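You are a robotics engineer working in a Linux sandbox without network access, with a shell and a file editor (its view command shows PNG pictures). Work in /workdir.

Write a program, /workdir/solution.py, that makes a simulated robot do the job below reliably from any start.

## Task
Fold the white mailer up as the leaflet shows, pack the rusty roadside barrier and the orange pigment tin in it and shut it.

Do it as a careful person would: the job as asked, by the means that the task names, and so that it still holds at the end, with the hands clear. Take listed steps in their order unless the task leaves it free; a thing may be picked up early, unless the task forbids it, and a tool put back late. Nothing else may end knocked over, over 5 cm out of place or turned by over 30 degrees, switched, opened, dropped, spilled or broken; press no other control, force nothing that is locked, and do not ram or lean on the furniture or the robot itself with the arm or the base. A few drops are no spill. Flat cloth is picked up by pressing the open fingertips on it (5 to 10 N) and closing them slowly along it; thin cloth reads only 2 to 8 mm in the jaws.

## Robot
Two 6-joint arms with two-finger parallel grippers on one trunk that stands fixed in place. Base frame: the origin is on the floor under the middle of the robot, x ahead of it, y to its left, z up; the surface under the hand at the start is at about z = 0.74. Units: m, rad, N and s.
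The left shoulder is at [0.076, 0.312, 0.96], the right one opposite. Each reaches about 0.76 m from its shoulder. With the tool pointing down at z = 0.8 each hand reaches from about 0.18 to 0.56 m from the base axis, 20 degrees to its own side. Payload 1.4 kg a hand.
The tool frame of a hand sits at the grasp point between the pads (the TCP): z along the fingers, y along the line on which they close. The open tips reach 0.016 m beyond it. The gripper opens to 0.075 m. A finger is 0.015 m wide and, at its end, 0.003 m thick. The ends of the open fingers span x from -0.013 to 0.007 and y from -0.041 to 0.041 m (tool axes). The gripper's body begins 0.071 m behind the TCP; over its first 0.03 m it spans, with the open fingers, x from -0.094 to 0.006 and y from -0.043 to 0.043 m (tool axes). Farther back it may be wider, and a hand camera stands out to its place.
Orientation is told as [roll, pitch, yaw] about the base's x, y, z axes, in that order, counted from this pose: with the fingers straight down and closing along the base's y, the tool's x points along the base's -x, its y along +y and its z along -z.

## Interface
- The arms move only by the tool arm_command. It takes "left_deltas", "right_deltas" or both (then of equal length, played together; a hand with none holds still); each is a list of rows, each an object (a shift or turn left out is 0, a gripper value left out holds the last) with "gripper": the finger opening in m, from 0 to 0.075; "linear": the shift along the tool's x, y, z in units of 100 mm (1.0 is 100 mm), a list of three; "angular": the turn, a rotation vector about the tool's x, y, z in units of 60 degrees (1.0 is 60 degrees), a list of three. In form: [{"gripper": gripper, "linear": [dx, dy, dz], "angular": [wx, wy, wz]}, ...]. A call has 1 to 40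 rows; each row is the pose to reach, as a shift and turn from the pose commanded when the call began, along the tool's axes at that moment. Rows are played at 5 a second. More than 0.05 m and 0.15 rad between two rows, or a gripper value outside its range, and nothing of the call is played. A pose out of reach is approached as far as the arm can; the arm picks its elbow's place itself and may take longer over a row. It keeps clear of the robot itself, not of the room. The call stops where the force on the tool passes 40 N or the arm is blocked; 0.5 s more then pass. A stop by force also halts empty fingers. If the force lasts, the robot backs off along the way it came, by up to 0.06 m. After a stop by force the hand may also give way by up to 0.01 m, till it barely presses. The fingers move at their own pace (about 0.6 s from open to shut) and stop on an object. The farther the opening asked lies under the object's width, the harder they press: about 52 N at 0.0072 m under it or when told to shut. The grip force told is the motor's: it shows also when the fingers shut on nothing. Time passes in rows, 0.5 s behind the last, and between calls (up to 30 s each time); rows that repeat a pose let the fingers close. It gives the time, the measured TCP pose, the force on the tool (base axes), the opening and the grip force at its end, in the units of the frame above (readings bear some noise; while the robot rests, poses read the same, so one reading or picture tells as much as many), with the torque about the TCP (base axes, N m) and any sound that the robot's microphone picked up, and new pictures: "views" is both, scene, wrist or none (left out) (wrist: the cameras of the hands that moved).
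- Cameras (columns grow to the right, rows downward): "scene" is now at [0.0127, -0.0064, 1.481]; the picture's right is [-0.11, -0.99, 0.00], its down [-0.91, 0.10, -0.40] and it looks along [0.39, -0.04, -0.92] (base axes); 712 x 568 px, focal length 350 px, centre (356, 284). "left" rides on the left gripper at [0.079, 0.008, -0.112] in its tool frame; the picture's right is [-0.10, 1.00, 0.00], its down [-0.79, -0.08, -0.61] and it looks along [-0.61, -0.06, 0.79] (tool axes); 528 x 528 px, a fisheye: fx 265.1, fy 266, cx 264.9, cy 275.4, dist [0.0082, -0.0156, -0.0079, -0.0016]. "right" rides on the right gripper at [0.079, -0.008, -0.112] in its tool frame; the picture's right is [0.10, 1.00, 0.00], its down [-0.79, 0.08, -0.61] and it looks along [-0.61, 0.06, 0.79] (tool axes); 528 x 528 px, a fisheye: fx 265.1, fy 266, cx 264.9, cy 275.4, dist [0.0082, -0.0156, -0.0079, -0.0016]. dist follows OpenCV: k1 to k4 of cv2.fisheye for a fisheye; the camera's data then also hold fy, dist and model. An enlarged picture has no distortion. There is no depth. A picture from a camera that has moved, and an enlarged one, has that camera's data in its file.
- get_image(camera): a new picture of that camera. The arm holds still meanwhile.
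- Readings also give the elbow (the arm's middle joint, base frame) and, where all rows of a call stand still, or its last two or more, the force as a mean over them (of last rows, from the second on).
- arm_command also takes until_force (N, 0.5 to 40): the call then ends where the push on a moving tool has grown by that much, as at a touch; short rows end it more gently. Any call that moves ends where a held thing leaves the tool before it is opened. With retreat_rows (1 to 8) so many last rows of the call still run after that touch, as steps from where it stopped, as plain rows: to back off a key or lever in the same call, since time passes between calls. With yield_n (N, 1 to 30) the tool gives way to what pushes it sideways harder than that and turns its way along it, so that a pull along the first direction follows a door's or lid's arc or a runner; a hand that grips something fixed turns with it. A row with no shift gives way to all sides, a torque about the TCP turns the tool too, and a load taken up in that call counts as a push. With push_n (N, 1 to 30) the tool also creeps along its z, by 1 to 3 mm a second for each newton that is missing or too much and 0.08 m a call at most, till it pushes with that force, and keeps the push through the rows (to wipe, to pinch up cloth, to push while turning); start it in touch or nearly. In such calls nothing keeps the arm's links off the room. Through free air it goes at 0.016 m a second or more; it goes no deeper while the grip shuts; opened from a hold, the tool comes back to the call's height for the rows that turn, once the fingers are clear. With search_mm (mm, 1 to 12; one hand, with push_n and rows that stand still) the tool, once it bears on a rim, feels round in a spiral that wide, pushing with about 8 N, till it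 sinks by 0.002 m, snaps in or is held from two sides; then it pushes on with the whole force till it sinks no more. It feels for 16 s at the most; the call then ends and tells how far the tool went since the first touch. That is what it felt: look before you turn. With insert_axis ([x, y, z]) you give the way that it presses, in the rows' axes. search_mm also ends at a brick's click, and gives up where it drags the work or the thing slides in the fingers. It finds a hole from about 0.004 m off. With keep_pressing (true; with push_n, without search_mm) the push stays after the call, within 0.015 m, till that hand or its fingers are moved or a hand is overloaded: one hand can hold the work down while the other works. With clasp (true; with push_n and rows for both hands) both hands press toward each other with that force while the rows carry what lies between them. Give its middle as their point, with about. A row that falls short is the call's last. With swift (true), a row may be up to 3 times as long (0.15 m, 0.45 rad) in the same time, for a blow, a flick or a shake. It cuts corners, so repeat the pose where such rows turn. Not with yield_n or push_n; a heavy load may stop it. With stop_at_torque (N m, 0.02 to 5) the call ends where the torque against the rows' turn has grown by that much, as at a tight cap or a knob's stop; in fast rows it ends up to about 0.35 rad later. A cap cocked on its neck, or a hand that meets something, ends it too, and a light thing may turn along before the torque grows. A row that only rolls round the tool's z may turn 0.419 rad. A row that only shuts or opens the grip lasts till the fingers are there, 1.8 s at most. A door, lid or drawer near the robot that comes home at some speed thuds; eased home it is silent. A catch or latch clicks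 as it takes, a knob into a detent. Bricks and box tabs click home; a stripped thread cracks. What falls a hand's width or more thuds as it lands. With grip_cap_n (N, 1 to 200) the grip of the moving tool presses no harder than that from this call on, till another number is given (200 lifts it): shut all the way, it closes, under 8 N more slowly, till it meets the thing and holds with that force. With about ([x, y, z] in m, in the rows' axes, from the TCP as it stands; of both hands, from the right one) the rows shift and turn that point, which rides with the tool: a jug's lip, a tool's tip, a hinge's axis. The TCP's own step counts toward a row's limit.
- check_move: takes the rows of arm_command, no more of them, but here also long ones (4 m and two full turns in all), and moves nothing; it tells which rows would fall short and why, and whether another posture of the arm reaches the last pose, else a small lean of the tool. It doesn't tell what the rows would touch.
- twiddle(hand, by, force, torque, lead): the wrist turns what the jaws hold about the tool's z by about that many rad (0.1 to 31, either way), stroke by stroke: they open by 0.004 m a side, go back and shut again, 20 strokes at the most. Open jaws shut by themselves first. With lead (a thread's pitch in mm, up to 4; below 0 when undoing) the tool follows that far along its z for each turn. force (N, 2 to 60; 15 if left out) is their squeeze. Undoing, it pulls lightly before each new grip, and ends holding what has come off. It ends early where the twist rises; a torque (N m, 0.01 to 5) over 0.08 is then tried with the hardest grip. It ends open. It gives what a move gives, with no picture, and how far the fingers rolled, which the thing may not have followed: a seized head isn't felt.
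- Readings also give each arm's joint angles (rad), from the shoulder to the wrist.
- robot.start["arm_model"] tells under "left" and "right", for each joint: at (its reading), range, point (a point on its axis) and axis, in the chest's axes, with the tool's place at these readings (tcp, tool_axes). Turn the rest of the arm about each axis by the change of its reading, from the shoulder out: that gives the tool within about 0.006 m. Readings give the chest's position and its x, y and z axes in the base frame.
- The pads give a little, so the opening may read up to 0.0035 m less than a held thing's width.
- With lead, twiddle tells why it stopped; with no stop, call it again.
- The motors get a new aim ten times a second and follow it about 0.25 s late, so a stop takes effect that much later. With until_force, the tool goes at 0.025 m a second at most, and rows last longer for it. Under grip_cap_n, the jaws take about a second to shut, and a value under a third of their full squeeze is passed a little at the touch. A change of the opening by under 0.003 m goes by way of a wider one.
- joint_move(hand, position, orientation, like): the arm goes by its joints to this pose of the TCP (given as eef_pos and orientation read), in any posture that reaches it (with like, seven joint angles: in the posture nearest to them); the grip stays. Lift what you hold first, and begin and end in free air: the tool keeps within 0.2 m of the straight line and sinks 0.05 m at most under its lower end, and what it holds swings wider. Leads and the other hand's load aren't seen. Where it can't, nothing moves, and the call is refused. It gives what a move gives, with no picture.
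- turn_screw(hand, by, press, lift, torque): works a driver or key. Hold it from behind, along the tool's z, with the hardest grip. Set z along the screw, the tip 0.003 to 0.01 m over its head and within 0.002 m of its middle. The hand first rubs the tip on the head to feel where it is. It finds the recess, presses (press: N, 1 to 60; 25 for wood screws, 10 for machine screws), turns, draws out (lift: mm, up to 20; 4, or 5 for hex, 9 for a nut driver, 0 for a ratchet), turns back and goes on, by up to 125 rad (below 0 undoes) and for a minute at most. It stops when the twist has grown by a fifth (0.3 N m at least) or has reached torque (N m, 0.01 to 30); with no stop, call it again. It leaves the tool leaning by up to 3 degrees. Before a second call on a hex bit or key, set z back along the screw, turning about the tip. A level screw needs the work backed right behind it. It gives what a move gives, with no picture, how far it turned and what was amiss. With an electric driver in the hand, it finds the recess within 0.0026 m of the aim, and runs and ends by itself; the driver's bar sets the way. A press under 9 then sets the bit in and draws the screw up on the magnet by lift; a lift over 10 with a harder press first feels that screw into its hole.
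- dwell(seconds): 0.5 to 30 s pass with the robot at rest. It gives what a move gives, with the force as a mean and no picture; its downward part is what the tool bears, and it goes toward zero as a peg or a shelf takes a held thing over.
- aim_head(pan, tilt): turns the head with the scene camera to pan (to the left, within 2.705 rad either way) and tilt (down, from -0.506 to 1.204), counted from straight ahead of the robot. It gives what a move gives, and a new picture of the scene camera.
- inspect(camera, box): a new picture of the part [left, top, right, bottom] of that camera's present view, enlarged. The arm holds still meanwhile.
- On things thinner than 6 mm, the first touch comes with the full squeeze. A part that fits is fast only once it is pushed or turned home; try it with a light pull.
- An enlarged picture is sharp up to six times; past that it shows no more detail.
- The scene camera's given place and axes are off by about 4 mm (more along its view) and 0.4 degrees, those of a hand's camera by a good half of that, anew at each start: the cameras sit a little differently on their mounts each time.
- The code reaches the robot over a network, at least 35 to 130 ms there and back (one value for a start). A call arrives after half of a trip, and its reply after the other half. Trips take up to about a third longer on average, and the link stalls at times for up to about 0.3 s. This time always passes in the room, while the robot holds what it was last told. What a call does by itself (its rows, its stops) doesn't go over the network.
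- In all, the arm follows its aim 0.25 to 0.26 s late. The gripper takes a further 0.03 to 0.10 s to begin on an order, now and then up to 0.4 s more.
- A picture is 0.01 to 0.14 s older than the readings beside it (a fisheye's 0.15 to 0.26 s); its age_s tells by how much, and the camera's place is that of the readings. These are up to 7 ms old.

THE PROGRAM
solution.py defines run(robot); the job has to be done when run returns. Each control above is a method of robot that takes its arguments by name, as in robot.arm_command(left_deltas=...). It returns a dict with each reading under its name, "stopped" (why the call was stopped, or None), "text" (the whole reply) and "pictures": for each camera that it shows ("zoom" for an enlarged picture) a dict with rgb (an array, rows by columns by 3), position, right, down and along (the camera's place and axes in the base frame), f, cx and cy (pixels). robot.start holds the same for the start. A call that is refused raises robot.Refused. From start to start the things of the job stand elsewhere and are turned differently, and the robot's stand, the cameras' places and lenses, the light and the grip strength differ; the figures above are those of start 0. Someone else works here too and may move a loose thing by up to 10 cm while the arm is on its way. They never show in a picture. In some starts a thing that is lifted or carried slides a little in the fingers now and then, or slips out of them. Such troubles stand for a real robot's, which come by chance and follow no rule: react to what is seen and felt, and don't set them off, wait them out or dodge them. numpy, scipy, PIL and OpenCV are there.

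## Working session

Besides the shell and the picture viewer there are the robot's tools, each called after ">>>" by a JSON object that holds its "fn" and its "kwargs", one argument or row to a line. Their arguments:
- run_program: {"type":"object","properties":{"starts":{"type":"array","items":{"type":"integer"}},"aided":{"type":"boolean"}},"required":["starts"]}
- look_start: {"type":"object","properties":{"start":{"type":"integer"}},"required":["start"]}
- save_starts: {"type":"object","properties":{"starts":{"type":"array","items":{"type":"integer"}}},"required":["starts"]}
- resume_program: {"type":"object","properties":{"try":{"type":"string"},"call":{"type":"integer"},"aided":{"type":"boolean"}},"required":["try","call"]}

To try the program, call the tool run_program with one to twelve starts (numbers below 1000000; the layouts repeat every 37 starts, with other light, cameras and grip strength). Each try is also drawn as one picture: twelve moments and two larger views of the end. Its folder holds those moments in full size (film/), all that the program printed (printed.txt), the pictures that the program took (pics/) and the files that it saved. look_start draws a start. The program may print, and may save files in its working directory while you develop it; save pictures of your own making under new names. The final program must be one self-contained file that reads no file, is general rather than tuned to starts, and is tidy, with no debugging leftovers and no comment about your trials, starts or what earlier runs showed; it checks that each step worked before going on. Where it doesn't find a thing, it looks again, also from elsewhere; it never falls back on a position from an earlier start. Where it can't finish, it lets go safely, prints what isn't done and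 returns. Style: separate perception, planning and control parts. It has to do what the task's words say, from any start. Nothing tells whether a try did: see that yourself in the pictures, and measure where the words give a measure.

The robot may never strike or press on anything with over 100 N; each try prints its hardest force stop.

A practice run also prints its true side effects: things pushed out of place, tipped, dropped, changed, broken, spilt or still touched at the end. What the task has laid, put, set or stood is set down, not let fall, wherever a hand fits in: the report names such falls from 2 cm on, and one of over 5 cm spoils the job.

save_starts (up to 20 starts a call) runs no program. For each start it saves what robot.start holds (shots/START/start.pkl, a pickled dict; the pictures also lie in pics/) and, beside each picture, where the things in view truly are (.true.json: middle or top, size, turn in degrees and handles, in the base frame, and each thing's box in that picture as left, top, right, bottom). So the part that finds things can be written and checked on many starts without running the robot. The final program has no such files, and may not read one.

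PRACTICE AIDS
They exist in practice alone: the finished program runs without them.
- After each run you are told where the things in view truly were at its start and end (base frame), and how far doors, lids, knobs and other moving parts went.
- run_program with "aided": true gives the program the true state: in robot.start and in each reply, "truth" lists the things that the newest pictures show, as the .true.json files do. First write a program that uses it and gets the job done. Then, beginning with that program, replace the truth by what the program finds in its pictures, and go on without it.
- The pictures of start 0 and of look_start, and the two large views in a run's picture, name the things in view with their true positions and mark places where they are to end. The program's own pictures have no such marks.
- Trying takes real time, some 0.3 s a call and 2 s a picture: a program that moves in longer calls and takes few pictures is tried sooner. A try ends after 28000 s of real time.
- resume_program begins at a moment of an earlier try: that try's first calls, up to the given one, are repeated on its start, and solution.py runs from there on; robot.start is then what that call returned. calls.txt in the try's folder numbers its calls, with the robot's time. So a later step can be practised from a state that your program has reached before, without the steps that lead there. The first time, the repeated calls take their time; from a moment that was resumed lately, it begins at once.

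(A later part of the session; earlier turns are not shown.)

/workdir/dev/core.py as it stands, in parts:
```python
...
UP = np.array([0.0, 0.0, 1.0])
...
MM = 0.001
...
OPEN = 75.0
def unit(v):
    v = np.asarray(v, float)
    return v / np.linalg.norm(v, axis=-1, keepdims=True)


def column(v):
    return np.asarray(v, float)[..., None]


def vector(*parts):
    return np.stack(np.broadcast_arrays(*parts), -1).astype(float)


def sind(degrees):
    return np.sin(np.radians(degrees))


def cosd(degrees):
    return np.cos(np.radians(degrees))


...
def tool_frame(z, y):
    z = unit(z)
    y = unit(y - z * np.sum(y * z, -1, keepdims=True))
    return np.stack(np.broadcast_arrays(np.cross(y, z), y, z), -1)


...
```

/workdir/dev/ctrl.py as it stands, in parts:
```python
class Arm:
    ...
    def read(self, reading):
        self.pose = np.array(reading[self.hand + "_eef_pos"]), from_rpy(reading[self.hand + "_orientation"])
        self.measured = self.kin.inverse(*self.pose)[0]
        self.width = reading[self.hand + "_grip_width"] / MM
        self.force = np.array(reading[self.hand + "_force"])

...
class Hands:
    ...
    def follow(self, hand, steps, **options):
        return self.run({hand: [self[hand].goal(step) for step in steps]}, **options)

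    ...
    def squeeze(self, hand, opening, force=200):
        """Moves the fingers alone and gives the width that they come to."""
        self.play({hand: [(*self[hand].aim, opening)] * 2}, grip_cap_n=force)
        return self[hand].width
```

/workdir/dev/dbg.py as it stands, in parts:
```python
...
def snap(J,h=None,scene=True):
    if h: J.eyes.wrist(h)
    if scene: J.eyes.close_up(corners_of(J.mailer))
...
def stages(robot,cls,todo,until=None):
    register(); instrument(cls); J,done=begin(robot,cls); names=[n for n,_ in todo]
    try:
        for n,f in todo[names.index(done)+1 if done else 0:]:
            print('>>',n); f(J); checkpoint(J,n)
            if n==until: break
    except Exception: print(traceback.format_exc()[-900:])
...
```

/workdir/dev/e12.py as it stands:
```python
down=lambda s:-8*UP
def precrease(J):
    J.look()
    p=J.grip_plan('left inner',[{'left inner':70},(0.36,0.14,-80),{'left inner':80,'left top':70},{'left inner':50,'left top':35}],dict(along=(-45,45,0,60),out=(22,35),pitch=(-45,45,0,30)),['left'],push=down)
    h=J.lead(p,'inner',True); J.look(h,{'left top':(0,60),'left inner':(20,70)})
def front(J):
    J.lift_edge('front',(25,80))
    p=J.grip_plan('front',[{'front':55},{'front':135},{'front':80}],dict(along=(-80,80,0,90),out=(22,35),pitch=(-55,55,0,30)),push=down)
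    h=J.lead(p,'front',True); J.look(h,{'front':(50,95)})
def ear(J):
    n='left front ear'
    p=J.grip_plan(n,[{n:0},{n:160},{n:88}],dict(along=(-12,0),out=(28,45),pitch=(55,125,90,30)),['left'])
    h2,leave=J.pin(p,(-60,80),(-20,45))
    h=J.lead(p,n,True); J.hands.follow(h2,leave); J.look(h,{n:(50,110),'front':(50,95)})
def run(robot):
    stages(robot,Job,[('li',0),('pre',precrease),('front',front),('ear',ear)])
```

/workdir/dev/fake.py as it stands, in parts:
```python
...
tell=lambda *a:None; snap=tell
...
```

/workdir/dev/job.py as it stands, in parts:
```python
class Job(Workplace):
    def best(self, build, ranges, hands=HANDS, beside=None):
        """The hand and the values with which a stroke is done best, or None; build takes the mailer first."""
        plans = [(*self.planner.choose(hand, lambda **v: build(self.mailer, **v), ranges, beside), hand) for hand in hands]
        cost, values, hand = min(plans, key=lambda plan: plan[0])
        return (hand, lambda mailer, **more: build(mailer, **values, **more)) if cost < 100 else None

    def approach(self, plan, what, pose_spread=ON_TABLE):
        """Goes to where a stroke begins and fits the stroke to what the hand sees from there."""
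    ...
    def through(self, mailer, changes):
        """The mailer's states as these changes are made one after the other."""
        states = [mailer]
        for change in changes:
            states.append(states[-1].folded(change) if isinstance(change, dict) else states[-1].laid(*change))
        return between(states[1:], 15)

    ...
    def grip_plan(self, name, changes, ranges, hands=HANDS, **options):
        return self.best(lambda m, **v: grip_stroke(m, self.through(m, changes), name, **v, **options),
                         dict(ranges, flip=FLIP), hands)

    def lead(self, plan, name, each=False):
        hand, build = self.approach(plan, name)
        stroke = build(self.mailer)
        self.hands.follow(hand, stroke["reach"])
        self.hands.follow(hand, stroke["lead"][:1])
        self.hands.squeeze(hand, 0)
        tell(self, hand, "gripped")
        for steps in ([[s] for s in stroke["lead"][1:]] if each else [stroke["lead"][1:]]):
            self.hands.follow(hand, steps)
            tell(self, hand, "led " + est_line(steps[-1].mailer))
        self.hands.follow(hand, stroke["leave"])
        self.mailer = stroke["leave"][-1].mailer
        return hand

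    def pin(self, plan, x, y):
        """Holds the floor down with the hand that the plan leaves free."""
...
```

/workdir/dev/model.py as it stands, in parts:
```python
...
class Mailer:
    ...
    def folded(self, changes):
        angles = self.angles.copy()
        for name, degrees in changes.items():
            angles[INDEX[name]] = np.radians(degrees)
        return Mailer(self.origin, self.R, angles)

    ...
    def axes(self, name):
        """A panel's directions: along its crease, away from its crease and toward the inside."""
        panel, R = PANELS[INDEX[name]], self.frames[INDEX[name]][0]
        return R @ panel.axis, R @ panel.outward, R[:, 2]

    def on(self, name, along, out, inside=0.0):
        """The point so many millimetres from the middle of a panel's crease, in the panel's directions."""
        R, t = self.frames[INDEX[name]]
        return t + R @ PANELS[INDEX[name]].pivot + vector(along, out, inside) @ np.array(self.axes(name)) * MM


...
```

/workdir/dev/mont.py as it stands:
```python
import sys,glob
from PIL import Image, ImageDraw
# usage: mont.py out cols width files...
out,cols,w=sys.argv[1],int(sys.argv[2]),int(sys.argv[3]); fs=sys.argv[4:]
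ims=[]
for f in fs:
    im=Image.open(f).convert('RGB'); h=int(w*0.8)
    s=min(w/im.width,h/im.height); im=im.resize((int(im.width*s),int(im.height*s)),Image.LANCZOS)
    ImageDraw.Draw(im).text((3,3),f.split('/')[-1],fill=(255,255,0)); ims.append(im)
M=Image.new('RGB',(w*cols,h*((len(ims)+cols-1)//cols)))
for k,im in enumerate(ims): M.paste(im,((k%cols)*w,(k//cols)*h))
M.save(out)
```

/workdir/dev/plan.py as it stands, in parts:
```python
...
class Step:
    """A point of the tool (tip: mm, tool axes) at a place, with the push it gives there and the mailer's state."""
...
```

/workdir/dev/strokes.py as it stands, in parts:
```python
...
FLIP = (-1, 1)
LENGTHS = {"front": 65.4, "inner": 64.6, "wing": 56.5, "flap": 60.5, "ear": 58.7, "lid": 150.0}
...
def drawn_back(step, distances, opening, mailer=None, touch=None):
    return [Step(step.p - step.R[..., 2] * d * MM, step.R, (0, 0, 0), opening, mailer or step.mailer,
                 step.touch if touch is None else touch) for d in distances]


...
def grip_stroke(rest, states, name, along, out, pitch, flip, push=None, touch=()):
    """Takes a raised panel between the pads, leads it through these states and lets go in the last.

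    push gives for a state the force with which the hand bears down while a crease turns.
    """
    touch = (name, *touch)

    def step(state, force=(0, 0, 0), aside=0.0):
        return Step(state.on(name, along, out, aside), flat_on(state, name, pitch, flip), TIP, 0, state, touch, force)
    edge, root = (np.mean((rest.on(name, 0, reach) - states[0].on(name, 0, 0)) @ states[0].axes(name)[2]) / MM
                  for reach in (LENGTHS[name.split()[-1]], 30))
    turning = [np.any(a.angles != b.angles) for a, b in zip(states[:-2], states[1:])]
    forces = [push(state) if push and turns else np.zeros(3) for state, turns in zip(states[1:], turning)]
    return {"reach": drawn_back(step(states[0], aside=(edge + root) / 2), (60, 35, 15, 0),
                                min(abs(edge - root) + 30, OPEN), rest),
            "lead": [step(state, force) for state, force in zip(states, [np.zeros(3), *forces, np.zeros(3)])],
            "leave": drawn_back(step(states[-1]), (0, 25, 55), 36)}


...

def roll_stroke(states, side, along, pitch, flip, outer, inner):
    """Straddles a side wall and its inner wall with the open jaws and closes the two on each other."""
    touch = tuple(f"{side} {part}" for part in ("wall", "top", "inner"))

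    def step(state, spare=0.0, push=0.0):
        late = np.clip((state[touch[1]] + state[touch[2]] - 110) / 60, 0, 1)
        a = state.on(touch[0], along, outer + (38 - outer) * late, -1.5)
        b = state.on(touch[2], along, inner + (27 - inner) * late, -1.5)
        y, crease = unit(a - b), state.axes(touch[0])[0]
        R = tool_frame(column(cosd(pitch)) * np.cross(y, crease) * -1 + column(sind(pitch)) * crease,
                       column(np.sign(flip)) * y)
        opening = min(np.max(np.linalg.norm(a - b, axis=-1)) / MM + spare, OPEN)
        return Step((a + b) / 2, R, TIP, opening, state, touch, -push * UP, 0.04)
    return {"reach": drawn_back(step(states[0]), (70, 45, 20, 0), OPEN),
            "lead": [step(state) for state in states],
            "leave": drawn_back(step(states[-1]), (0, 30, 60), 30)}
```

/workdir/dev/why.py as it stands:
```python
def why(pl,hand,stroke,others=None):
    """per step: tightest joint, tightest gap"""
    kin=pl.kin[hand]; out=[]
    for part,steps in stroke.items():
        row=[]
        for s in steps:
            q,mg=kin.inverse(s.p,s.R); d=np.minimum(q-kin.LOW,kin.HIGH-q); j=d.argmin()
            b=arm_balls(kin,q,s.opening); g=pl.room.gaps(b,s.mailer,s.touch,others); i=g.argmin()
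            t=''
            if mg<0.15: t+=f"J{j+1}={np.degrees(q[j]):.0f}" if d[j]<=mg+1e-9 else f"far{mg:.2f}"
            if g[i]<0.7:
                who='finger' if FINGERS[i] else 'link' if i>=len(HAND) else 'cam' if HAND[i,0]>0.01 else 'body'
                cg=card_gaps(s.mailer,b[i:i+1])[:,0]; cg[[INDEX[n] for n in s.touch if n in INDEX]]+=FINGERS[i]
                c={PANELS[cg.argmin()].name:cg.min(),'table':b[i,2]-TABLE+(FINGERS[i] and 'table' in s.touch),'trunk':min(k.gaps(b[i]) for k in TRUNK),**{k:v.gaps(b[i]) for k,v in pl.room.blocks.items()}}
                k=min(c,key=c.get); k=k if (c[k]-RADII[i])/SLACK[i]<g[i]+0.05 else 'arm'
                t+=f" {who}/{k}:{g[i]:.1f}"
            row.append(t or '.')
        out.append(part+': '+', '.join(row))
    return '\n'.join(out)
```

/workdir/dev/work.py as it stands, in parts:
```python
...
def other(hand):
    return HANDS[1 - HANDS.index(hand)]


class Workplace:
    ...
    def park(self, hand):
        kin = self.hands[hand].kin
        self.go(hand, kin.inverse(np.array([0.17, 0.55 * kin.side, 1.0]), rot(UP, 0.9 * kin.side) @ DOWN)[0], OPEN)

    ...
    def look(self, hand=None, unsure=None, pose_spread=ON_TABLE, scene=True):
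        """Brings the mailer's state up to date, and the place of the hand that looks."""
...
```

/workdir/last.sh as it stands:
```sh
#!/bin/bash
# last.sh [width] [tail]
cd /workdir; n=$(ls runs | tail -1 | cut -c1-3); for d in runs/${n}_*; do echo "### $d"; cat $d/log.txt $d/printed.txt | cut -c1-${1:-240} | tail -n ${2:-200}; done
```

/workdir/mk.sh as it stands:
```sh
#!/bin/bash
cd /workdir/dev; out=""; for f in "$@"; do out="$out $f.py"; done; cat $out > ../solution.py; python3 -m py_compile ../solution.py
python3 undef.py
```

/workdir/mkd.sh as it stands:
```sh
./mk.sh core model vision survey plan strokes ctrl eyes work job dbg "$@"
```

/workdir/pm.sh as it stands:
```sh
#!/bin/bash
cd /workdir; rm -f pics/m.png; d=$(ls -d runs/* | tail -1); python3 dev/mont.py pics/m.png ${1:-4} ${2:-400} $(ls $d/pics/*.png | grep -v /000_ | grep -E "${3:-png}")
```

```bash
cd /workdir; sed -i "s/(0.36,0.14,-80)/(0.38,0.14,-75)/; s/{'front':55}/{'front':72}/" dev/e12.py; ./mkd.sh e12; WHY=8 python3 dev/fake.py /workdir/runs/023_start2/cp_li.pkl | cut -c1-250
```

```text
>> pre
  plan L 1.1 along=45 out=32 pitch=10 flip=-1 0.7s
== pre call 123 t=25 real=1
>> front
  plan L 0.5 along=59 pitch=-7 flip=1 0.4s
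  plan R 155.5 along=38 pitch=30 flip=1 0.4s
hover: J6=131, J6=131
land: J6=131 body/front:0.6, J6=131 body/front:0.6
tip: J6=131, J6=131, J6=131, J6=129, J6=125, J4=101 body/front:0.6
leave: J4=101, J6=129, J6=131
  plan L 0.3 along=9 out=26 pitch=-14 flip=1 0.6s
  plan R 118.3 along=-46 out=35 pitch=55 flip=-1 0.6s
reach: ., ., ., .
lead:  finger/right front ear:0.6,  finger/right front ear:0.6,  finger/right front ear:0.6,  finger/right front ear:0.6,  finger/right front ear:0.6, far-0.02 cam/right inner:0.5,  finger/right front ear:0.6,  finger/right front ear:0.6,  finger/rig
leave: ., ., .
== front call 143 t=65 real=3
>> ear
  plan L 0.0 along=-11 out=45 pitch=86 flip=-1 0.8s
  plan R 1.5 x=75 y=1 lean_x=17 lean_y=-6 roll=-180 4.7s
== ear call 167 t=111 real=9
```

```bash
cd /workdir; echo /workdir/runs/023_start2/cp_li.pkl > resume.txt
```

```text
(no output)
```

>>> {"fn": "resume_program", "kwargs": {
  "try": "023_start2",
  "call": 104,
  "aided": true
}}

```text
start 2: the program ran to its end; ended at 310 s after 52 calls; force stops 0; side effects: none; picture: runs/024_start2/film.png
truly, at the start (base frame, m): white mailer middle [0.426, 0.18, 0.741], turned -42.0 degrees; rusty roadside barrier middle [0.4, -0.359, 0.752], turned 166.0 degrees; white mailer inside top [0.429, 0.183, 0.743], turned -42.0 degrees; orange pigment tin middle [0.401, -0.219, 0.749], turned 87.0 degrees; white mailer right front ear middle [0.454, 0.03, 0.741], turned to -0.0 degrees (shut 90.0, open 0.0); white mailer left inner wall middle [0.277, 0.317, 0.741], turned to 0.0 degrees (shut 90.0, open 0.0); white mailer left wall top middle [0.303, 0.293, 0.741], turned to 0.0 degrees (shut 90.0, open 0.0); white mailer left back ear middle [0.398, 0.331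, 0.741], turned to 0.0 degrees (shut 90.0, open 0.0); white mailer left outer wall middle [0.329, 0.269, 0.741], turned to 0.0 degrees (shut 90.0, open 0.0); mailer leaflet middle [0.687, -0.216, 0.873], turned -95.0 degrees; white mailer front wall middle [0.363, 0.111, 0.741], turned to 0.0 degrees (shut 90.0, open 0.0); white mailer left lid wing middle [0.47, 0.394, 0.741], turned to 0.0 degrees (shut 90.0, open 0.0); white mailer right inner wall middle [0.576, 0.044, 0.741], turned to 0.0 degrees (shut 90.0, open 0.0); white mailer right wall top middle [0.549, 0.068, 0.741], turned to 0.0 degrees (shut 90.0, open 0.0); white mailer right outer wall middle [0.523, 0.092, 0.741], turned to 0.0 degrees (shut 90.0, open 0.0); white mailer left front ear middle [0.273, 0.194, 0.741], turned to -0.0 degrees (shut 90.0, open 0.0)
truly, at the end (base frame, m): white mailer middle [0.387, 0.139, 0.742], turned -74.0 degrees; rusty roadside barrier middle [0.4, -0.359, 0.752], turned 166.0 degrees; white mailer inside top [0.39, 0.14, 0.743], turned -74.0 degrees; orange pigment tin middle [0.401, -0.219, 0.749], turned 87.0 degrees; white mailer front wall middle [0.315, 0.118, 0.771], turned to 66.9 degrees (shut 90.0, open 0.0); white mailer left front ear middle [0.282, 0.235, 0.77], turned to -0.1 degrees (shut 90.0, open 0.0); white mailer left outer wall middle [0.35, 0.264, 0.742], turned to 0.1 degrees (shut 90.0, open 0.0); white mailer right front ear middle [0.35, 0.0, 0.77], turned to -0.1 degrees (shut 90.0, open 0.0); white mailer left inner wall middle [0.337, 0.31, 0.773], turned to 74.6 degrees (shut 90.0, open 0.0); white mailer left wall top middle [0.34, 0.299, 0.742], turned to 0.1 degrees (shut 90.0, open 0.0); white mailer back wall middle [0.477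, 0.165, 0.742], turned to -0.0 degrees (shut 90.0, open 0.0); white mailer right outer wall middle [0.423, 0.013, 0.742], turned to 0.1 degrees (shut 90.0, open 0.0); white mailer left back ear middle [0.441, 0.282, 0.742], turned to 0.4 degrees (shut 90.0, open 0.0); white mailer right wall top middle [0.433, -0.022, 0.742], turned to -0.1 degrees (shut 90.0, open 0.0); white mailer right back ear middle [0.51, 0.047, 0.742], turned to 0.1 degrees (shut 90.0, open 0.0); white mailer right inner wall middle [0.443, -0.055, 0.742], turned to -0.0 degrees (shut 90.0, open 0.0)
truly, parts that move: white mailer right front ear turns from 90 (shut) to 0 (open) degrees: -0 at the start, -0.1 to -0 on the way, -0.1 at the end; white mailer left inner wall turns from 90 (shut) to 0 (open) degrees: 0 at the start, -0.1 to 146.4 on the way, 74.6 at the end; white mailer left wall top turns from 90 (shut) to 0 (open) degrees: 0 at the start, 0 to 13.3 on the way, 0.1 at the end; white mailer left back ear turns from 90 (shut) to 0 (open) degrees: 0 at the start, 0 to 0.4 on the way, 0.4 at the end; white mailer left outer wall turns from 90 (shut) to 0 (open) degrees: 0 at the start, -0.2 to 1 on the way, 0.1 at the end; white mailer front wall turns from 90 (shut) to 0 (open) degrees: 0 at the start, 0 to 132.9 on the way, 66.9 at the end; white mailer left lid wing turns from 90 (shut) to 0 (open) degrees: 0 at the start, 0 to 0 on the way, 0 at the end; white mailer right inner wall turns from 90 (shut) to 0 (open) degrees: 0 at the start, 0 to 0 on the way, -0 at the end
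```

```bash
cd /workdir; ./last.sh 200 | sed 's/led .*@[^ ]* \([LR]\) tip/led \1 tip/'
```

```text
### runs/024_start2
>> pre
  [105] look 344/363  front=20 Linner=49 @416.3,184.2,-43.8 | front=21 Linner=48 @413,187,-43
  plan L 0.9 along=45 out=32 pitch=10 flip=-1
  [107] look 310/325 [ 0.  -0.   0.5] front=20 Linner=49 Rfe=-2 @415.9,185.8,-43.7 | front=21 Linner=48 @413,187,-43
  [110] gripped L tip[-180, 46, 32] err[1, 1, 2] w=1.9 F[-2, -1, 0] | front=21 Ltop=3 Linner=66 @418,190,-42
  [111] led L tip[-166, 58, 32] err[2, 0, 1] w=1.9 F[-1, -3, 3] | front=21 Ltop=2 Linner=66 @410,174,-52
  [112] led L tip[-149, 69, 32] err[0, 1, 1] w=1.9 F[0, -2, 2] | front=21 Ltop=2 Linner=66 @397,159,-62
  [113] led L tip[-126, 75, 32] err[-1, 0, 1] w=1.9 F[-2, -2, 1] | front=21 Ltop=3 Linner=66 @384,144,-73
  [114] led L tip[-120, 72, 34] err[-1, 1, 0] w=1.9 F[-2, -1, 6] | front=21 Linner=81 @382,143,-73
  [115] led L tip[-114, 68, 34] err[-1, 1, -1] w=1.9 F[-3, -1, 8] | front=21 Ltop=2 Linner=94 @382,143,-73
  [116] led L tip[-107, 64, 33] err[-1, 1, -2] w=1.9 F[-2, 1, 8] | front=21 Ltop=2 Linner=107 @382,143,-73
  [117] led L tip[-101, 59, 30] err[-1, 1, -3] w=1.9 F[-4, -1, 9] | front=21 Ltop=3 Linner=120 @380,142,-74
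  [118] led L tip[-96, 56, 25] err[-2, 1, -3] w=1.9 F[-5, -1, 9] | front=21 Ltop=3 Linner=133 @381,142,-74
  [119] led L tip[-91, 53, 20] err[-2, 1, -3] w=1.9 F[-8, -1, 9] | front=21 Ltop=3 Linner=146 @381,142,-74
  [120] led L tip[-95, 56, 25] err[-2, 1, -4] w=2.2 F[5, 2, 5] | front=21 Ltop=2 Linner=135 @380,142,-74
  [121] led L tip[-100, 58, 30] err[-1, 0, -4] w=1.9 F[5, 3, 4] | front=21 Linner=123 @379,141,-74
  [122] led L tip[-106, 63, 33] err[-1, 1, -3] w=1.9 F[6, 3, 4] | front=21 Linner=110 @378,141,-75
  [123] led L tip[-112, 66, 34] err[0, 0, -3] w=1.9 F[3, 4, 5] | front=21 Linner=97 @378,141,-75
  [124] led L tip[-119, 69, 36] err[-1, -1, 0] w=1.9 F[5, 4, -2] | front=21 Linner=83 @378,140,-74
  [127] look 662/703 [ 0.  -0.1 -0.4] front=20 Lwall=-3 Ltop=25 Linner=52 @380.4,137.9,-74.6 | front=21 Linner=75 @378,140,-74
== pre call 127 t=259 real=286
>> front
  plan L 0.5 along=59 pitch=-7 flip=1
  plan R 156.5 along=42 pitch=30 flip=0
  [129] look 249/263 [ 0.   0.  -0.4] front=21 Lfe=2 Lwall=-2 Ltop=25 Linner=52 @379.1,134.9,-75.0 | front=21 Linner=75 @378,140,-74
  [135] shut L tip[-59, -88, -1] err[-4, 1, -2] w=67.5 F[0, -1, 25] | front=21 Linner=75 @377,140,-74
  [136] tipped L tip[-55, -83, 32] err[1, -6, 4] w=54.3 F[1, -4, 28] | front=76 Linner=75 @378,140,-74
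  [139] look 545/576 [ 0.2  0.5 -1.7] front=37 Lwall=-3 Ltop=24 Linner=52 @380.5,137.2,-74.8 | front=37 Linner=75 @378,141,-74
  plan L 0.2 along=10 out=25 pitch=-14 flip=0
  plan R 19.0 along=-25 out=23 pitch=55 flip=-0
  [141] look 320/333 [-0.  0. -0.] front=36 Ltop=24 Linner=52 @379.5,136.2,-74.9 | front=37 Linner=75 @378,141,-74
  [144] gripped L tip[-4, -64, 29] err[5, 5, 4] w=2.2 F[0, -2, 1] | front=70 Linner=75 @386,139,-74
  [145] led L tip[-4, -57, 30] err[6, 6, 3] w=2.2 F[0, -1, 12] | front=82 Linner=75 @387,138,-73
  [146] led L tip[-4, -51, 30] err[6, 7, 4] w=2.2 F[-2, -4, 10] | front=95 Linner=75 @387,138,-73
  [147] led L tip[-4, -46, 29] err[6, 7, 4] w=2.2 F[-2, -4, 10] | front=108 Linner=75 @387,138,-73
  [148] led L tip[-4, -40, 27] err[6, 8, 5] w=2.2 F[-1, -2, 11] | front=121 Linner=75 @387,138,-73
  [149] led L tip[-4, -35, 24] err[6, 8, 5] w=2.2 F[-1, -3, 10] | front=133 Linner=75 @387,138,-73
  [150] led L tip[-3, -40, 28] err[6, 8, 5] w=2.2 F[4, 6, 10] | front=120 Linner=75 @387,138,-73
  [151] led L tip[-4, -46, 29] err[6, 7, 4] w=2.2 F[3, 4, 10] | front=106 Linner=75 @387,138,-73
  [152] led L tip[-3, -53, 31] err[7, 7, 4] w=2.2 F[4, 4, 8] | front=92 Linner=75 @387,138,-73
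  [153] led L tip[-4, -59, 30] err[6, 6, 4] w=2.2 F[3, 2, 2] | front=78 Linner=75 @387,138,-74
  [156] look 519/547 [ 0.   0.4 -0.4] front=66 Lwall=-2 Ltop=23 Linner=52 @388.8,135.5,-74.4 | front=67 Linner=75 @387,139,-74
== front call 156 t=310 real=373
>> ear
  plan L 125.4 along=0 out=42 pitch=87 flip=-1
Traceback (most recent call last):
  File "solution.py", line 1422, in stages
    print('>>',n); f(J); checkpoint(J,n)
                   ~^^^
  File "solution.py", line 1447, in ear
    h2,leave=J.pin(p,(-60,80),(-20,45))
             ~~~~~^^^^^^^^^^^^^^^^^^^^^
  File "solution.py", line 1331, in pin
    steps = steps_of(plan[1](self.mailer))
                     ~~~~^^^
TypeError: 'NoneType' object is not subscriptable
```

```bash
cd /workdir
WHY=8 python3 dev/fake.py /workdir/runs/024_start2/cp_front.pkl | cut -c1-400 | head -5
```

```text
>> ear
  plan L 125.4 along=0 out=42 pitch=87 flip=-1 0.8s
reach: J6=-116 link/trunk:-0.3, J6=-115 link/trunk:-0.2, J3=171 link/trunk:-0.3, J3=172 link/trunk:-0.0
lead: J3=172 link/trunk:-0.0, J3=166, ., ., ., ., ., ., ., ., .,  finger/front:0.4, ., ., ., ., .
leave: ., ., .
```

```bash
cd /workdir; python3 - <<'E'
s=open('dev/strokes.py').read()
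a=s.index('    edge, root = (np.mean'); b=s.index('    turning =')
s=s[:a]+'''    span = LENGTHS[name.split()[-1]]
    astray = (rest.on(name, *np.array([(-25, span), (25, span), (0, 30)]).T) - states[0].on(name, 0, 0)) @ states[0].axes(name)[2] / MM
'''+s[b:]
s=s.replace('aside=(edge + root) / 2','aside=(astray.min() + astray.max()) / 2').replace('min(abs(edge - root) + 30, OPEN)','min(np.ptp(astray) + 30, OPEN)')
open('dev/strokes.py','w').write(s)
E
cat > dev/e12.py <<'E'
down=lambda s:-8*UP
def ear(J):
    n='left front ear'; J.mailer=J.mailer.folded({'left top':0,'left inner':75,'left wall':0})
    p=J.grip_plan(n,[{n:0,'front':86},{n:160},{n:88,'front':75}],dict(along=(-12,0),out=(28,45),pitch=(55,125,90,30)),['left'])
    h2,leave=J.pin(p,(-60,80),(-20,45))
    h=J.lead(p,n,True); J.hands.follow(h2,leave); J.look(h,{n:(50,110),'front':(50,95)})
def side(J):
    J.park('right')
    p=J.grip_plan('left inner',[{'left inner':75},{'left wall':40,'left inner':65},{'left wall':75,'left inner':65},{'left wall':38,'left inner':72}],dict(along=(-45,45,0,60),out=(25,40),pitch=(-45,45,0,30)),['left'])
    J.held=J.pin(p,(-20,80),(-20,45))
    h=J.lead(p,'inner',True); J.look(h,{'left wall':(15,60),'left inner':(50,90)})
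def roll(J):
    S=lambda w,t,i:{'left wall':w,'left top':t,'left inner':i}
    ch=[{},S(62,3,80),S(80,10,90),S(90,30,95),S(90,65,95),S(90,90,90)]
    p=J.best(lambda m,**v:roll_stroke(J.through(m,ch),'left',**v),dict(along=(-30,30,0,30),pitch=(-35,35,0,20),flip=FLIP,outer=(48,54),inner=(38,46)),['left'])
    h,b=J.approach(p,'roll'); s=b(J.mailer); J.hands.follow(h,s['reach']); tell(J,h,'reach')
    for k,st in enumerate(s['lead']):
        J.hands.follow(h,[st]); tell(J,h,f"{st.mailer['left wall']:.0f},{st.mailer['left top']:.0f},{st.mailer['left inner']:.0f} o={st.opening:.0f}")
        if k%3==0: snap(J)
    J.hands.squeeze(h,0); tell(J,h,'squeezed'); snap(J); J.hands.follow(h,s['leave']); tell(J,h,'left'); snap(J,h)
def run(robot):
    stages(robot,Job,[('front',0),('ear',ear),('side',side),('roll',roll)])
E
sed -i 's/tell(self, hand, "led " + est_line(steps\[-1\].mailer))/tell(self, hand, "led")/' dev/job.py
./mkd.sh e12; WHY=3 python3 dev/fake.py /workdir/runs/024_start2/cp_front.pkl | cut -c1-400
```

```text
>> ear
  plan L 0.0 along=-12 out=44 pitch=86 flip=-1 0.9s
  plan R 2.2 x=77 y=-7 lean_x=21 lean_y=-6 roll=-180 7.6s
== ear call 181 t=48 real=9
>> side
  plan L 0.3 along=6 out=27 pitch=16 flip=-0 0.6s
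  plan R 5.2 x=80 y=30 lean_x=33 lean_y=-8 roll=149 3.8s
hover: ., ., .
land: ., .
stay: ., ., ., ., ., .
leave: ., ., .
== side call 199 t=85 real=13
>> roll
  plan L 2173.5 along=30 pitch=-35 flip=-0 outer=48 inner=45 0.8s
reach: J4=150 link/left inner:0.0, J4=149 link/left inner:-0.2, J4=148 link/left inner:-0.6, J4=148 link/left inner:-0.8
lead: J4=148 link/left inner:-0.8, J4=155 link/left inner:-1.8, J4=161 link/left inner:-2.6, J4=167 link/left inner:-2.9, J4=172 link/table:-3.2, J4=177 link/table:-4.4, J4=181 link/table:-5.5, J4=184 link/table:-6.5, J4=185 link/table:-7.1, J4=186 link/table:-7.6, J4=187 link/table:-7.9, J4=187 link/table:-8.0, J4=186 link/table:-8.0, J4=185 link/table:-7.9, J4=185 link/table:-7.9, J4=186 link/ta
leave: J4=186 link/table:-8.2, J4=185 link/table:-8.6, J4=184 link/table:-8.9
Traceback (most recent call last):
  File "<string>", line 1422, in stages
  File "<string>", line 1450, in roll
  File "<string>", line 1274, in approach
sol.Stuck: no hand can get at roll
```

```bash
cd /workdir; sed -i 's/np.cross(y, crease) \* -1 +/np.cross(y, crease) +/' dev/strokes.py; ./mkd.sh e12; WHY=1 python3 dev/fake.py /workdir/runs/024_start2/cp_front.pkl | cut -c1-400 | tail -6; echo /workdir/runs/024_start2/cp_front.pkl > resume.txt
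```

```text
Traceback (most recent call last):
  File "<string>", line 1422, in stages
  File "<string>", line 1450, in roll
  File "<string>", line 1274, in approach
sol.Stuck: no hand can get at roll
```

```bash
cd /workdir; WHY=1 python3 dev/fake.py /workdir/runs/024_start2/cp_front.pkl | cut -c1-500 | grep -A4 ">> roll"
```

```text
>> roll
  plan L 149.9 along=-16 pitch=8 flip=0 outer=54 inner=44 0.9s
reach: J4=99 cam/trunk:0.0, J4=97 cam/trunk:0.1, J4=95 finger/table:0.4, J4=92 finger/table:0.4
lead: J4=92, ., ., ., ., ., ., ., .,  finger/left front ear:0.2,  finger/left front ear:0.1,  finger/left front ear:0.0,  finger/left front ear:0.2,  finger/left front ear:0.3,  finger/left front ear:0.3,  finger/left front ear:0.2
leave: ., ., .
```

```bash
cd /workdir; python3 - <<'E'
s=open('dev/strokes.py').read()
s=s[:s.index('def roll_stroke')]+'''def roll_stroke(states, side, along, pitch, flip, outer, inner):
    """Scoops a side wall upright with one finger, then presses its inner wall over and home with the other."""
    wall, top, roll = (f"{side} {part}" for part in ("wall", "top", "inner"))
    touch = wall, top, roll, side + " front ear", side + " back ear"

    def step(state):
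        late = np.clip((state[top] + state[roll] - 110) / 60, 0, 1)
        out = outer + (38 - outer) * late
        upright = state.folded({wall: 90})
        across = upright.on(wall, along, out, -1.5) - upright.on(roll, along, inner + (27 - inner) * late, -1.5)
        y, crease = unit(across), state.axes(wall)[0]
        R = tool_frame(column(cosd(pitch)) * np.cross(y, crease) + column(sind(pitch)) * crease, column(np.sign(flip)) * y)
        opening = OPEN if state[wall] < 85 else min(np.max(np.linalg.norm(across, axis=-1)) / MM, OPEN)
        return Step(state.on(wall, along, out, -1.5), R, vector(1, np.sign(flip) * opening / 2, 16), opening, state,
                    touch, speed=0.04)
    first = step(states[0].folded({wall: states[0][wall] - 10}))
    return {"reach": drawn_back(first, (70, 45, 20, 0), OPEN, states[0]),
            "lead": [step(state) for state in states],
            "leave": drawn_back(step(states[-1]), (0, 30, 60), 30)}
'''
open('dev/strokes.py','w').write(s)
E
sed -i "s/ch=\[{},S(62,3,80),S(80,10,90),S(90,30,95)/ch=[{},S(84,0,76),S(90,2,80),S(90,30,95)/" dev/e12.py
./mkd.sh e12; WHY=1 python3 dev/fake.py /workdir/runs/024_start2/cp_front.pkl | cut -c1-500 | grep -A6 ">> roll"
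```

```text
>> roll
  plan L 0.0 along=0 pitch=-0 flip=0 outer=49 inner=38 0.8s
== roll call 218 t=109 real=15
```

>>> {"fn": "resume_program", "kwargs": {
  "try": "024_start2",
  "call": 156,
  "aided": true
}}

```text
start 2: the program ran to its end; ended at 433 s after 79 calls; force stops 0; side effects: order box is still touched; order box left roll is still touched; order box left inner is still touched; picture: runs/025_start2/film.png
truly, at the start (base frame, m): white mailer middle [0.426, 0.18, 0.741], turned -42.0 degrees; rusty roadside barrier middle [0.4, -0.359, 0.752], turned 166.0 degrees; white mailer inside top [0.429, 0.183, 0.743], turned -42.0 degrees; orange pigment tin middle [0.401, -0.219, 0.749], turned 87.0 degrees; white mailer right front ear middle [0.454, 0.03, 0.741], turned to -0.0 degrees (shut 90.0, open 0.0); white mailer left inner wall middle [0.277, 0.317, 0.741], turned to 0.0 degrees (shut 90.0, open 0.0); white mailer left wall top middle [0.303, 0.293, 0.741], turned to 0.0 degrees (shut 90.0, open 0.0); white mailer left back ear middle [0.398, 0.331, 0.741], turned to 0.0 degrees (shut 90.0, open 0.0); white mailer left outer wall middle [0.329, 0.269, 0.741], turned to 0.0 degrees (shut 90.0, open 0.0); mailer leaflet middle [0.687, -0.216, 0.873], turned -95.0 degrees; white mailer front wall middle [0.363, 0.111, 0.741], turned to 0.0 degrees (shut 90.0, open 0.0); white mailer left lid wing middle [0.47, 0.394, 0.741], turned to 0.0 degrees (shut 90.0, open 0.0); white mailer right inner wall middle [0.576, 0.044, 0.741], turned to 0.0 degrees (shut 90.0, open 0.0); white mailer right wall top middle [0.549, 0.068, 0.741], turned to 0.0 degrees (shut 90.0, open 0.0); white mailer right outer wall middle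 [0.523, 0.092, 0.741], turned to 0.0 degrees (shut 90.0, open 0.0); white mailer left front ear middle [0.273, 0.194, 0.741], turned to -0.0 degrees (shut 90.0, open 0.0)
truly, at the end (base frame, m): white mailer middle [0.388, 0.137, 0.765], turned -74.0 degrees; white mailer inside top [0.392, 0.138, 0.767], turned -74.0 degrees; orange pigment tin middle [0.401, -0.219, 0.749], turned 87.0 degrees; white mailer left inner wall middle [0.365, 0.22, 0.851], turned to 103.4 degrees (shut 90.0, open 0.0); white mailer left wall top middle [0.356, 0.25, 0.847], turned to 1.7 degrees (shut 90.0, open 0.0); white mailer left outer wall middle [0.359, 0.24, 0.812], turned to 64.2 degrees (shut 90.0, open 0.0); white mailer right outer wall middle [0.424, 0.013, 0.745], turned to 2.3 degrees (shut 90.0, open 0.0); white mailer left front ear middle [0.316, 0.214, 0.82], turned to 77.4 degrees (shut 90.0, open 0.0); white mailer right back ear middle [0.511, 0.047, 0.746], turned to 1.4 degrees (shut 90.0, open 0.0); white mailer right wall top middle [0.434, -0.021, 0.741], turned to 7.1 degrees (shut 90.0, open 0.0); white mailer right front ear middle [0.352, -0.003, 0.774], turned to 0.0 degrees (shut 90.0, open 0.0); white mailer back wall middle [0.479, 0.163, 0.765], turned to -0.3 degrees (shut 90.0, open 0.0); white mailer left back ear middle [0.444, 0.279, 0.785], turned to 0.3 degrees (shut 90.0, open 0.0); white mailer right inner wall middle [0.443, -0.055, 0.741], turned to -0.0 degrees (shut 90.0, open 0.0); white mailer front wall middle [0.318, 0.113, 0.794], turned to 67.1 degrees (shut 90.0, open 0.0); white mailer right lid wing middle [0.598, 0.083, 0.747], turned to 1.4 degrees (shut 90.0, open 0.0)
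truly, parts that move: white mailer right front ear turns from 90 (shut) to 0 (open) degrees: -0 at the start, -0.1 to -0 on the way, 0 at the end; white mailer left inner wall turns from 90 (shut) to 0 (open) degrees: 0 at the start, 0 to 146.4 on the way, 103.4 at the end; white mailer left wall top turns from 90 (shut) to 0 (open) degrees: 0 at the start, -7.2 to 3.1 on the way, 1.7 at the end; white mailer left back ear turns from 90 (shut) to 0 (open) degrees: 0 at the start, 0 to 0.4 on the way, 0.3 at the end; white mailer left outer wall turns from 90 (shut) to 0 (open) degrees: 0 at the start, -0.1 to 73.8 on the way, 64.2 at the end; white mailer front wall turns from 90 (shut) to 0 (open) degrees: 0 at the start, 0 to 132.9 on the way, 67.1 at the end; white mailer left lid wing turns from 90 (shut) to 0 (open) degrees: 0 at the start, 0 to 0.3 on the way, 0.3 at the end; white mailer right inner wall turns from 90 (shut) to 0 (open) degrees: 0 at the start, 0 to 0 on the way, -0 at the end
```

```bash
cd /workdir; ./last.sh 170; ls runs/025*/pics
```

```text
### runs/025_start2
>> ear
  plan L 0.0 along=-12 out=44 pitch=86 flip=-1
  plan R 2.2 x=77 y=-7 lean_x=21 lean_y=-6 roll=-180
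  [158] look 328/340 [ 0.  -0.   0.8] front=66 Linner=74 @387.9,136.7,-74.2 | front=67 Linner=75 @387,139,-74
  [159] pinned R tip[81, -7, 2] err[4, -3, 0] w=0.0 F[-1, 4, 15] | front=67 Linner=75 @387,139,-74
  [161] look 207/212 [-0.  -0.   0.2] front=66 Linner=75 @389.5,136.5,-74.1 | front=67 Linner=74 @387,139,-74
  [164] gripped L tip[-139, -67, 45] err[0, -2, -1] w=1.9 F[0, -2, 0] | front=86 Linner=74 @386,139,-74
  [165] led L tip[-138, -55, 46] err[-1, -2, -1] w=1.9 F[-1, -4, 2] | front=86 Lfe=14 Linner=74 @386,139,-74
  [166] led L tip[-134, -45, 46] err[-1, -2, -2] w=1.9 F[0, -6, 0] | front=87 Lfe=28 Linner=74 @386,139,-74
  [167] led L tip[-127, -36, 48] err[-1, -2, -1] w=1.9 F[-1, -3, 0] | front=86 Lfe=42 Linner=74 @386,139,-74
  [168] led L tip[-119, -29, 48] err[-1, -2, -1] w=1.9 F[-2, -2, 0] | front=86 Lfe=57 Linner=74 @386,139,-74
  [169] led L tip[-108, -24, 48] err[-1, -1, -1] w=1.9 F[-1, -5, 0] | front=86 Lfe=72 Linner=74 @386,139,-74
  [170] led L tip[-97, -21, 49] err[-1, 0, -1] w=1.9 F[-1, -3, 0] | front=86 Lfe=86 Linner=74 @386,139,-74
  [171] led L tip[-86, -22, 49] err[0, -1, -1] w=1.9 F[-1, -3, 1] | front=86 Lfe=100 Linner=74 @386,139,-74
  [172] led L tip[-75, -26, 48] err[0, 0, -1] w=1.9 F[-2, -2, 0] | front=86 Lfe=115 Linner=74 @386,139,-74
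  [173] led L tip[-65, -31, 48] err[1, 1, -1] w=1.9 F[2, 0, -1] | front=87 Lfe=130 Linner=74 @386,139,-74
  [174] led L tip[-58, -39, 48] err[0, 1, 0] w=1.9 F[4, 2, 0] | front=86 Lfe=144 Linner=74 @386,139,-74
  [175] led L tip[-52, -50, 48] err[1, 0, 0] w=1.9 F[2, 2, 0] | front=86 Lfe=159 Linner=74 @386,139,-74
  [176] led L tip[-56, -43, 49] err[1, 0, 0] w=1.9 F[3, 0, -1] | front=84 Lfe=148 Linner=74 @386,139,-74
  [177] led L tip[-62, -38, 50] err[1, 0, 0] w=1.9 F[-2, -1, 0] | front=82 Lfe=136 Linner=74 @386,139,-74
  [178] led L tip[-70, -33, 52] err[0, 0, 0] w=1.9 F[2, 2, -1] | front=80 Lfe=124 Linner=74 @386,139,-74
  [179] led L tip[-78, -30, 53] err[0, 0, -1] w=1.9 F[2, 1, -2] | front=79 Lfe=112 Linner=74 @386,139,-74
  [180] led L tip[-87, -29, 55] err[0, 0, -1] w=1.9 F[1, 2, 2] | front=77 Lfe=100 Linner=74 @386,139,-74
  [181] led L tip[-97, -31, 56] err[0, 0, 0] w=1.9 F[1, 1, -1] | front=75 Lfe=88 Linner=74 @386,139,-74
  [185] look 438/466 [-0.3  0.2 -0.1] front=66 Lfe=81 Lwall=-2 Linner=75 @388.8,135.6,-74.2 | front=67 Lfe=82 Linner=74 @386,139,-74
== ear call 185 t=365 real=239
>> side
  plan L 0.4 along=3 out=31 pitch=18 flip=-0
  plan R 4.8 x=80 y=31 lean_x=32 lean_y=-4 roll=160
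  [188] look 306/329 [0.  0.  0.4] front=66 Lfe=84 Linner=75 @387.8,136.0,-74.1 | front=67 Lfe=82 Linner=74 @386,139,-74
  [189] pinned R tip[81, 23, 2] err[3, -2, 0] w=0.0 F[-1, 0, 16] | front=67 Lfe=82 Linner=74 @386,139,-74
  [191] look 202/219 [ 0. -0.  0.] front=66 Lfe=84 Linner=75 @389.2,136.4,-74.0 | front=67 Lfe=82 Linner=74 @386,139,-74
  [194] gripped L tip[-178, 2, 28] err[0, -1, -2] w=2.2 F[-1, 0, 0] | front=67 Lfe=82 Linner=74 @386,139,-74
  [195] led L tip[-173, 2, 43] err[0, 0, -1] w=2.2 F[0, -1, -3] | front=67 Lfe=82 Lwall=9 Linner=72 @386,139,-74
  [196] led L tip[-168, 2, 55] err[-2, -1, -2] w=2.2 F[-1, 1, -3] | front=67 Lfe=82 Lwall=13 Linner=73 Rbe=2 Rwall=2 @386,139,-74 z4 tilt2
  [197] led L tip[-160, 3, 65] err[-3, 0, -2] w=2.2 F[-2, -3, -1] | front=67 Lfe=82 Lwall=22 Ltop=2 Linner=72 Rbe=2 Rwall=2 @387,139,-74 z4 tilt2
  [198] led L tip[-150, 3, 75] err[-5, 0, -3] w=2.2 F[-5, -4, -2] | front=67 Lfe=82 Lwall=31 Ltop=2 Linner=71 Rbe=2 Rwall=2 @387,139,-74 z4 tilt2
  [199] led L tip[-135, 2, 84] err[-5, 0, -1] w=2.2 F[-5, -4, -1] | front=67 Lfe=82 Lwall=43 Ltop=2 Linner=71 Rbe=2 Rwall=2 @387,139,-74 z4 tilt2
  [200] led L tip[-117, 1, 90] err[-6, -2, 0] w=1.9 F[-6, -3, 0] | front=67 Lfe=82 Lwall=56 Ltop=2 Linner=71 Rbe=2 Rwall=2 @386,139,-74 z3 tilt2
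  [201] led L tip[-98, 2, 91] err[-5, -1, 0] w=1.9 F[-7, -5, 0] | front=67 Lfe=82 Lwall=70 Ltop=2 Linner=68 Rwall=2 @386,139,-74 z2 tilt1
  [202] led L tip[-114, 2, 88] err[-2, -1, -1] w=1.9 F[4, 1, -1] | front=67 Lfe=82 Lwall=62 Linner=67 @386,139,-74
  [203] led L tip[-130, 2, 82] err[-1, 0, -2] w=1.9 F[6, 5, -3] | front=67 Lfe=82 Lwall=50 Linner=69 @386,139,-74
  [204] led L tip[-145, 3, 73] err[-1, 0, -1] w=1.9 F[4, 3, 0] | front=67 Lfe=82 Lwall=39 Linner=70 @387,139,-74
  [207] look 315/332 [0.  0.2 0.1] front=66 Lfe=82 Lwall=29 Linner=72 @388.3,136.0,-74.3 | front=67 Lfe=82 Lwall=32 Linner=70 @386,139,-74
== side call 207 t=407 real=315
>> roll
  plan L 0.0 along=0 pitch=-0 flip=0 outer=49 inner=38
  [209] look 278/324 [ 0. -0. -0.] front=67 Lfe=82 Lwall=30 Linner=72 @389.2,137.1,-74.1 | front=67 Lfe=82 Lwall=32 Linner=70 @386,139,-74
  [210] reach L tip[-118, 0, 42] err[-1, 0, -1] w=75.1 F[0, 0, 3] | front=67 Lfe=82 Lwall=32 Linner=70 @386,139,-74
  [211] 30,1,72 o=75 L tip[-114, 0, 49] err[0, 0, -1] w=75.1 F[-1, 1, -2] | front=67 Lfe=82 Lwall=33 Linner=70 @386,139,-74
  [213] 43,1,73 o=75 L tip[-109, 0, 57] err[-2, 0, -2] w=75.1 F[-1, 0, -3] | front=67 Lfe=82 Lwall=41 Linner=70 @386,139,-74
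  [214] 57,0,74 o=75 L tip[-102, 0, 64] err[-3, 0, -3] w=75.1 F[-2, -2, -1] | front=67 Lfe=82 Lwall=50 Linner=70 @386,139,-74
  [215] 70,0,75 o=75 L tip[-95, 1, 67] err[-6, 0, -4] w=75.1 F[-2, 0, 0] | front=67 Lfe=82 Lwall=59 Linner=70 @386,139,-74
  [217] 84,0,76 o=75 L tip[-87, 1, 70] err[-9, 0, -5] w=75.1 F[-3, 0, -1] | front=67 Lfe=82 Lwall=68 Linner=70 @386,139,-74
  [218] 90,2,80 o=49 L tip[-96, -1, 58] err[-15, -1, -7] w=65.3 F[-6, -2, 1] | front=67 Lfe=82 Lwall=55 Ltop=-7 Linner=99 @386,137,-73
  [219] 90,11,85 o=46 L tip[-89, -1, 57] err[-9, -1, -3] w=65.3 F[-2, -3, -1] | front=67 Lfe=82 Lwall=63 Ltop=-6 Linner=99 @386,137,-73
  [221] 90,21,90 o=41 L tip[-86, -1, 54] err[-6, -1, -2] w=65.3 F[-2, -1, 0] | front=67 Lfe=82 Lwall=67 Linner=100 @386,138,-73
  [222] 90,30,95 o=35 L tip[-87, 0, 49] err[-4, 0, -1] w=65.3 F[-4, -2, 2] | front=67 Lfe=83 Lwall=68 Ltop=2 Linner=103 @387,138,-73
  [223] 90,42,95 o=30 L tip[-85, 0, 49] err[0, 0, 2] w=65.3 F[-1, -5, 1] | front=66 Lfe=89 Lwall=71 Ltop=2 Linner=103 @387,138,-73
  [225] 90,53,95 o=25 L tip[-85, 1, 49] err[3, 1, 4] w=65.3 F[-2, -3, 2] | front=66 Lfe=92 Lwall=72 Ltop=2 Linner=102 @387,138,-74
  [226] 90,65,95 o=19 L tip[-86, 2, 48] err[4, 2, 6] w=65.3 F[2, 1, 5] | front=66 Lfe=90 Lwall=71 Ltop=2 Linner=103 @387,138,-74
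  [227] 90,73,93 o=16 L tip[-88, 2, 49] err[4, 1, 8] w=65.3 F[1, 2, 3] | front=67 Lfe=85 Lwall=69 Ltop=2 Linner=103 @387,138,-74
  [229] 90,82,92 o=13 L tip[-88, 1, 48] err[5, 1, 8] w=65.3 F[-2, -6, 5] | front=67 Lfe=85 Lwall=69 Ltop=2 Linner=103 @387,138,-74
  [230] 90,90,90 o=10 L tip[-84, 2, 48] err[10, 2, 8] w=65.1 F[-1, -3, 5] | front=67 Lfe=96 Lwall=74 Ltop=2 Linner=102 @387,138,-74
  [231] squeezed L tip[-84, 2, 48] err[10, 2, 8] w=65.1 F[0, -3, 4] | front=67 Lfe=96 Lwall=74 Ltop=2 Linner=102 @387,138,-74
  [233] left L tip[-83, 3, 88] err[11, 3, -11] w=65.1 F[1, -3, -10] | front=67 Lfe=78 Lwall=64 Ltop=2 Linner=103 Rwall=2 Rtop=7 @388,137,-74 z24 tilt9
== roll call 235 t=433 real=379
191_zoom.json
191_zoom.png
193_right.json
193_right.png
197_left.json
197_left.png
222_left.json
222_left.png
223_zoom.json
223_zoom.png
226_right.json
226_right.png
230_left.json
230_left.png
245_left.json
245_left.png
246_zoom.json
246_zoom.png
249_left.json
249_left.png
252_zoom.json
252_zoom.png
256_zoom.json
256_zoom.png
260_zoom.json
260_zoom.png
264_zoom.json
264_zoom.png
268_zoom.json
268_zoom.png
272_zoom.json
272_zoom.png
274_left.json
274_left.png
275_zoom.json
275_zoom.png
```

```bash
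cd /workdir; tail -3 runs/025_start2/calls.txt | cut -c1-150; ./pm.sh 3 520 "(252|256|260|264|272)_zoom|249_left"
```

```text
233 432.7 s arm_command
234 432.7 s get_image
235 432.8 s inspect
```

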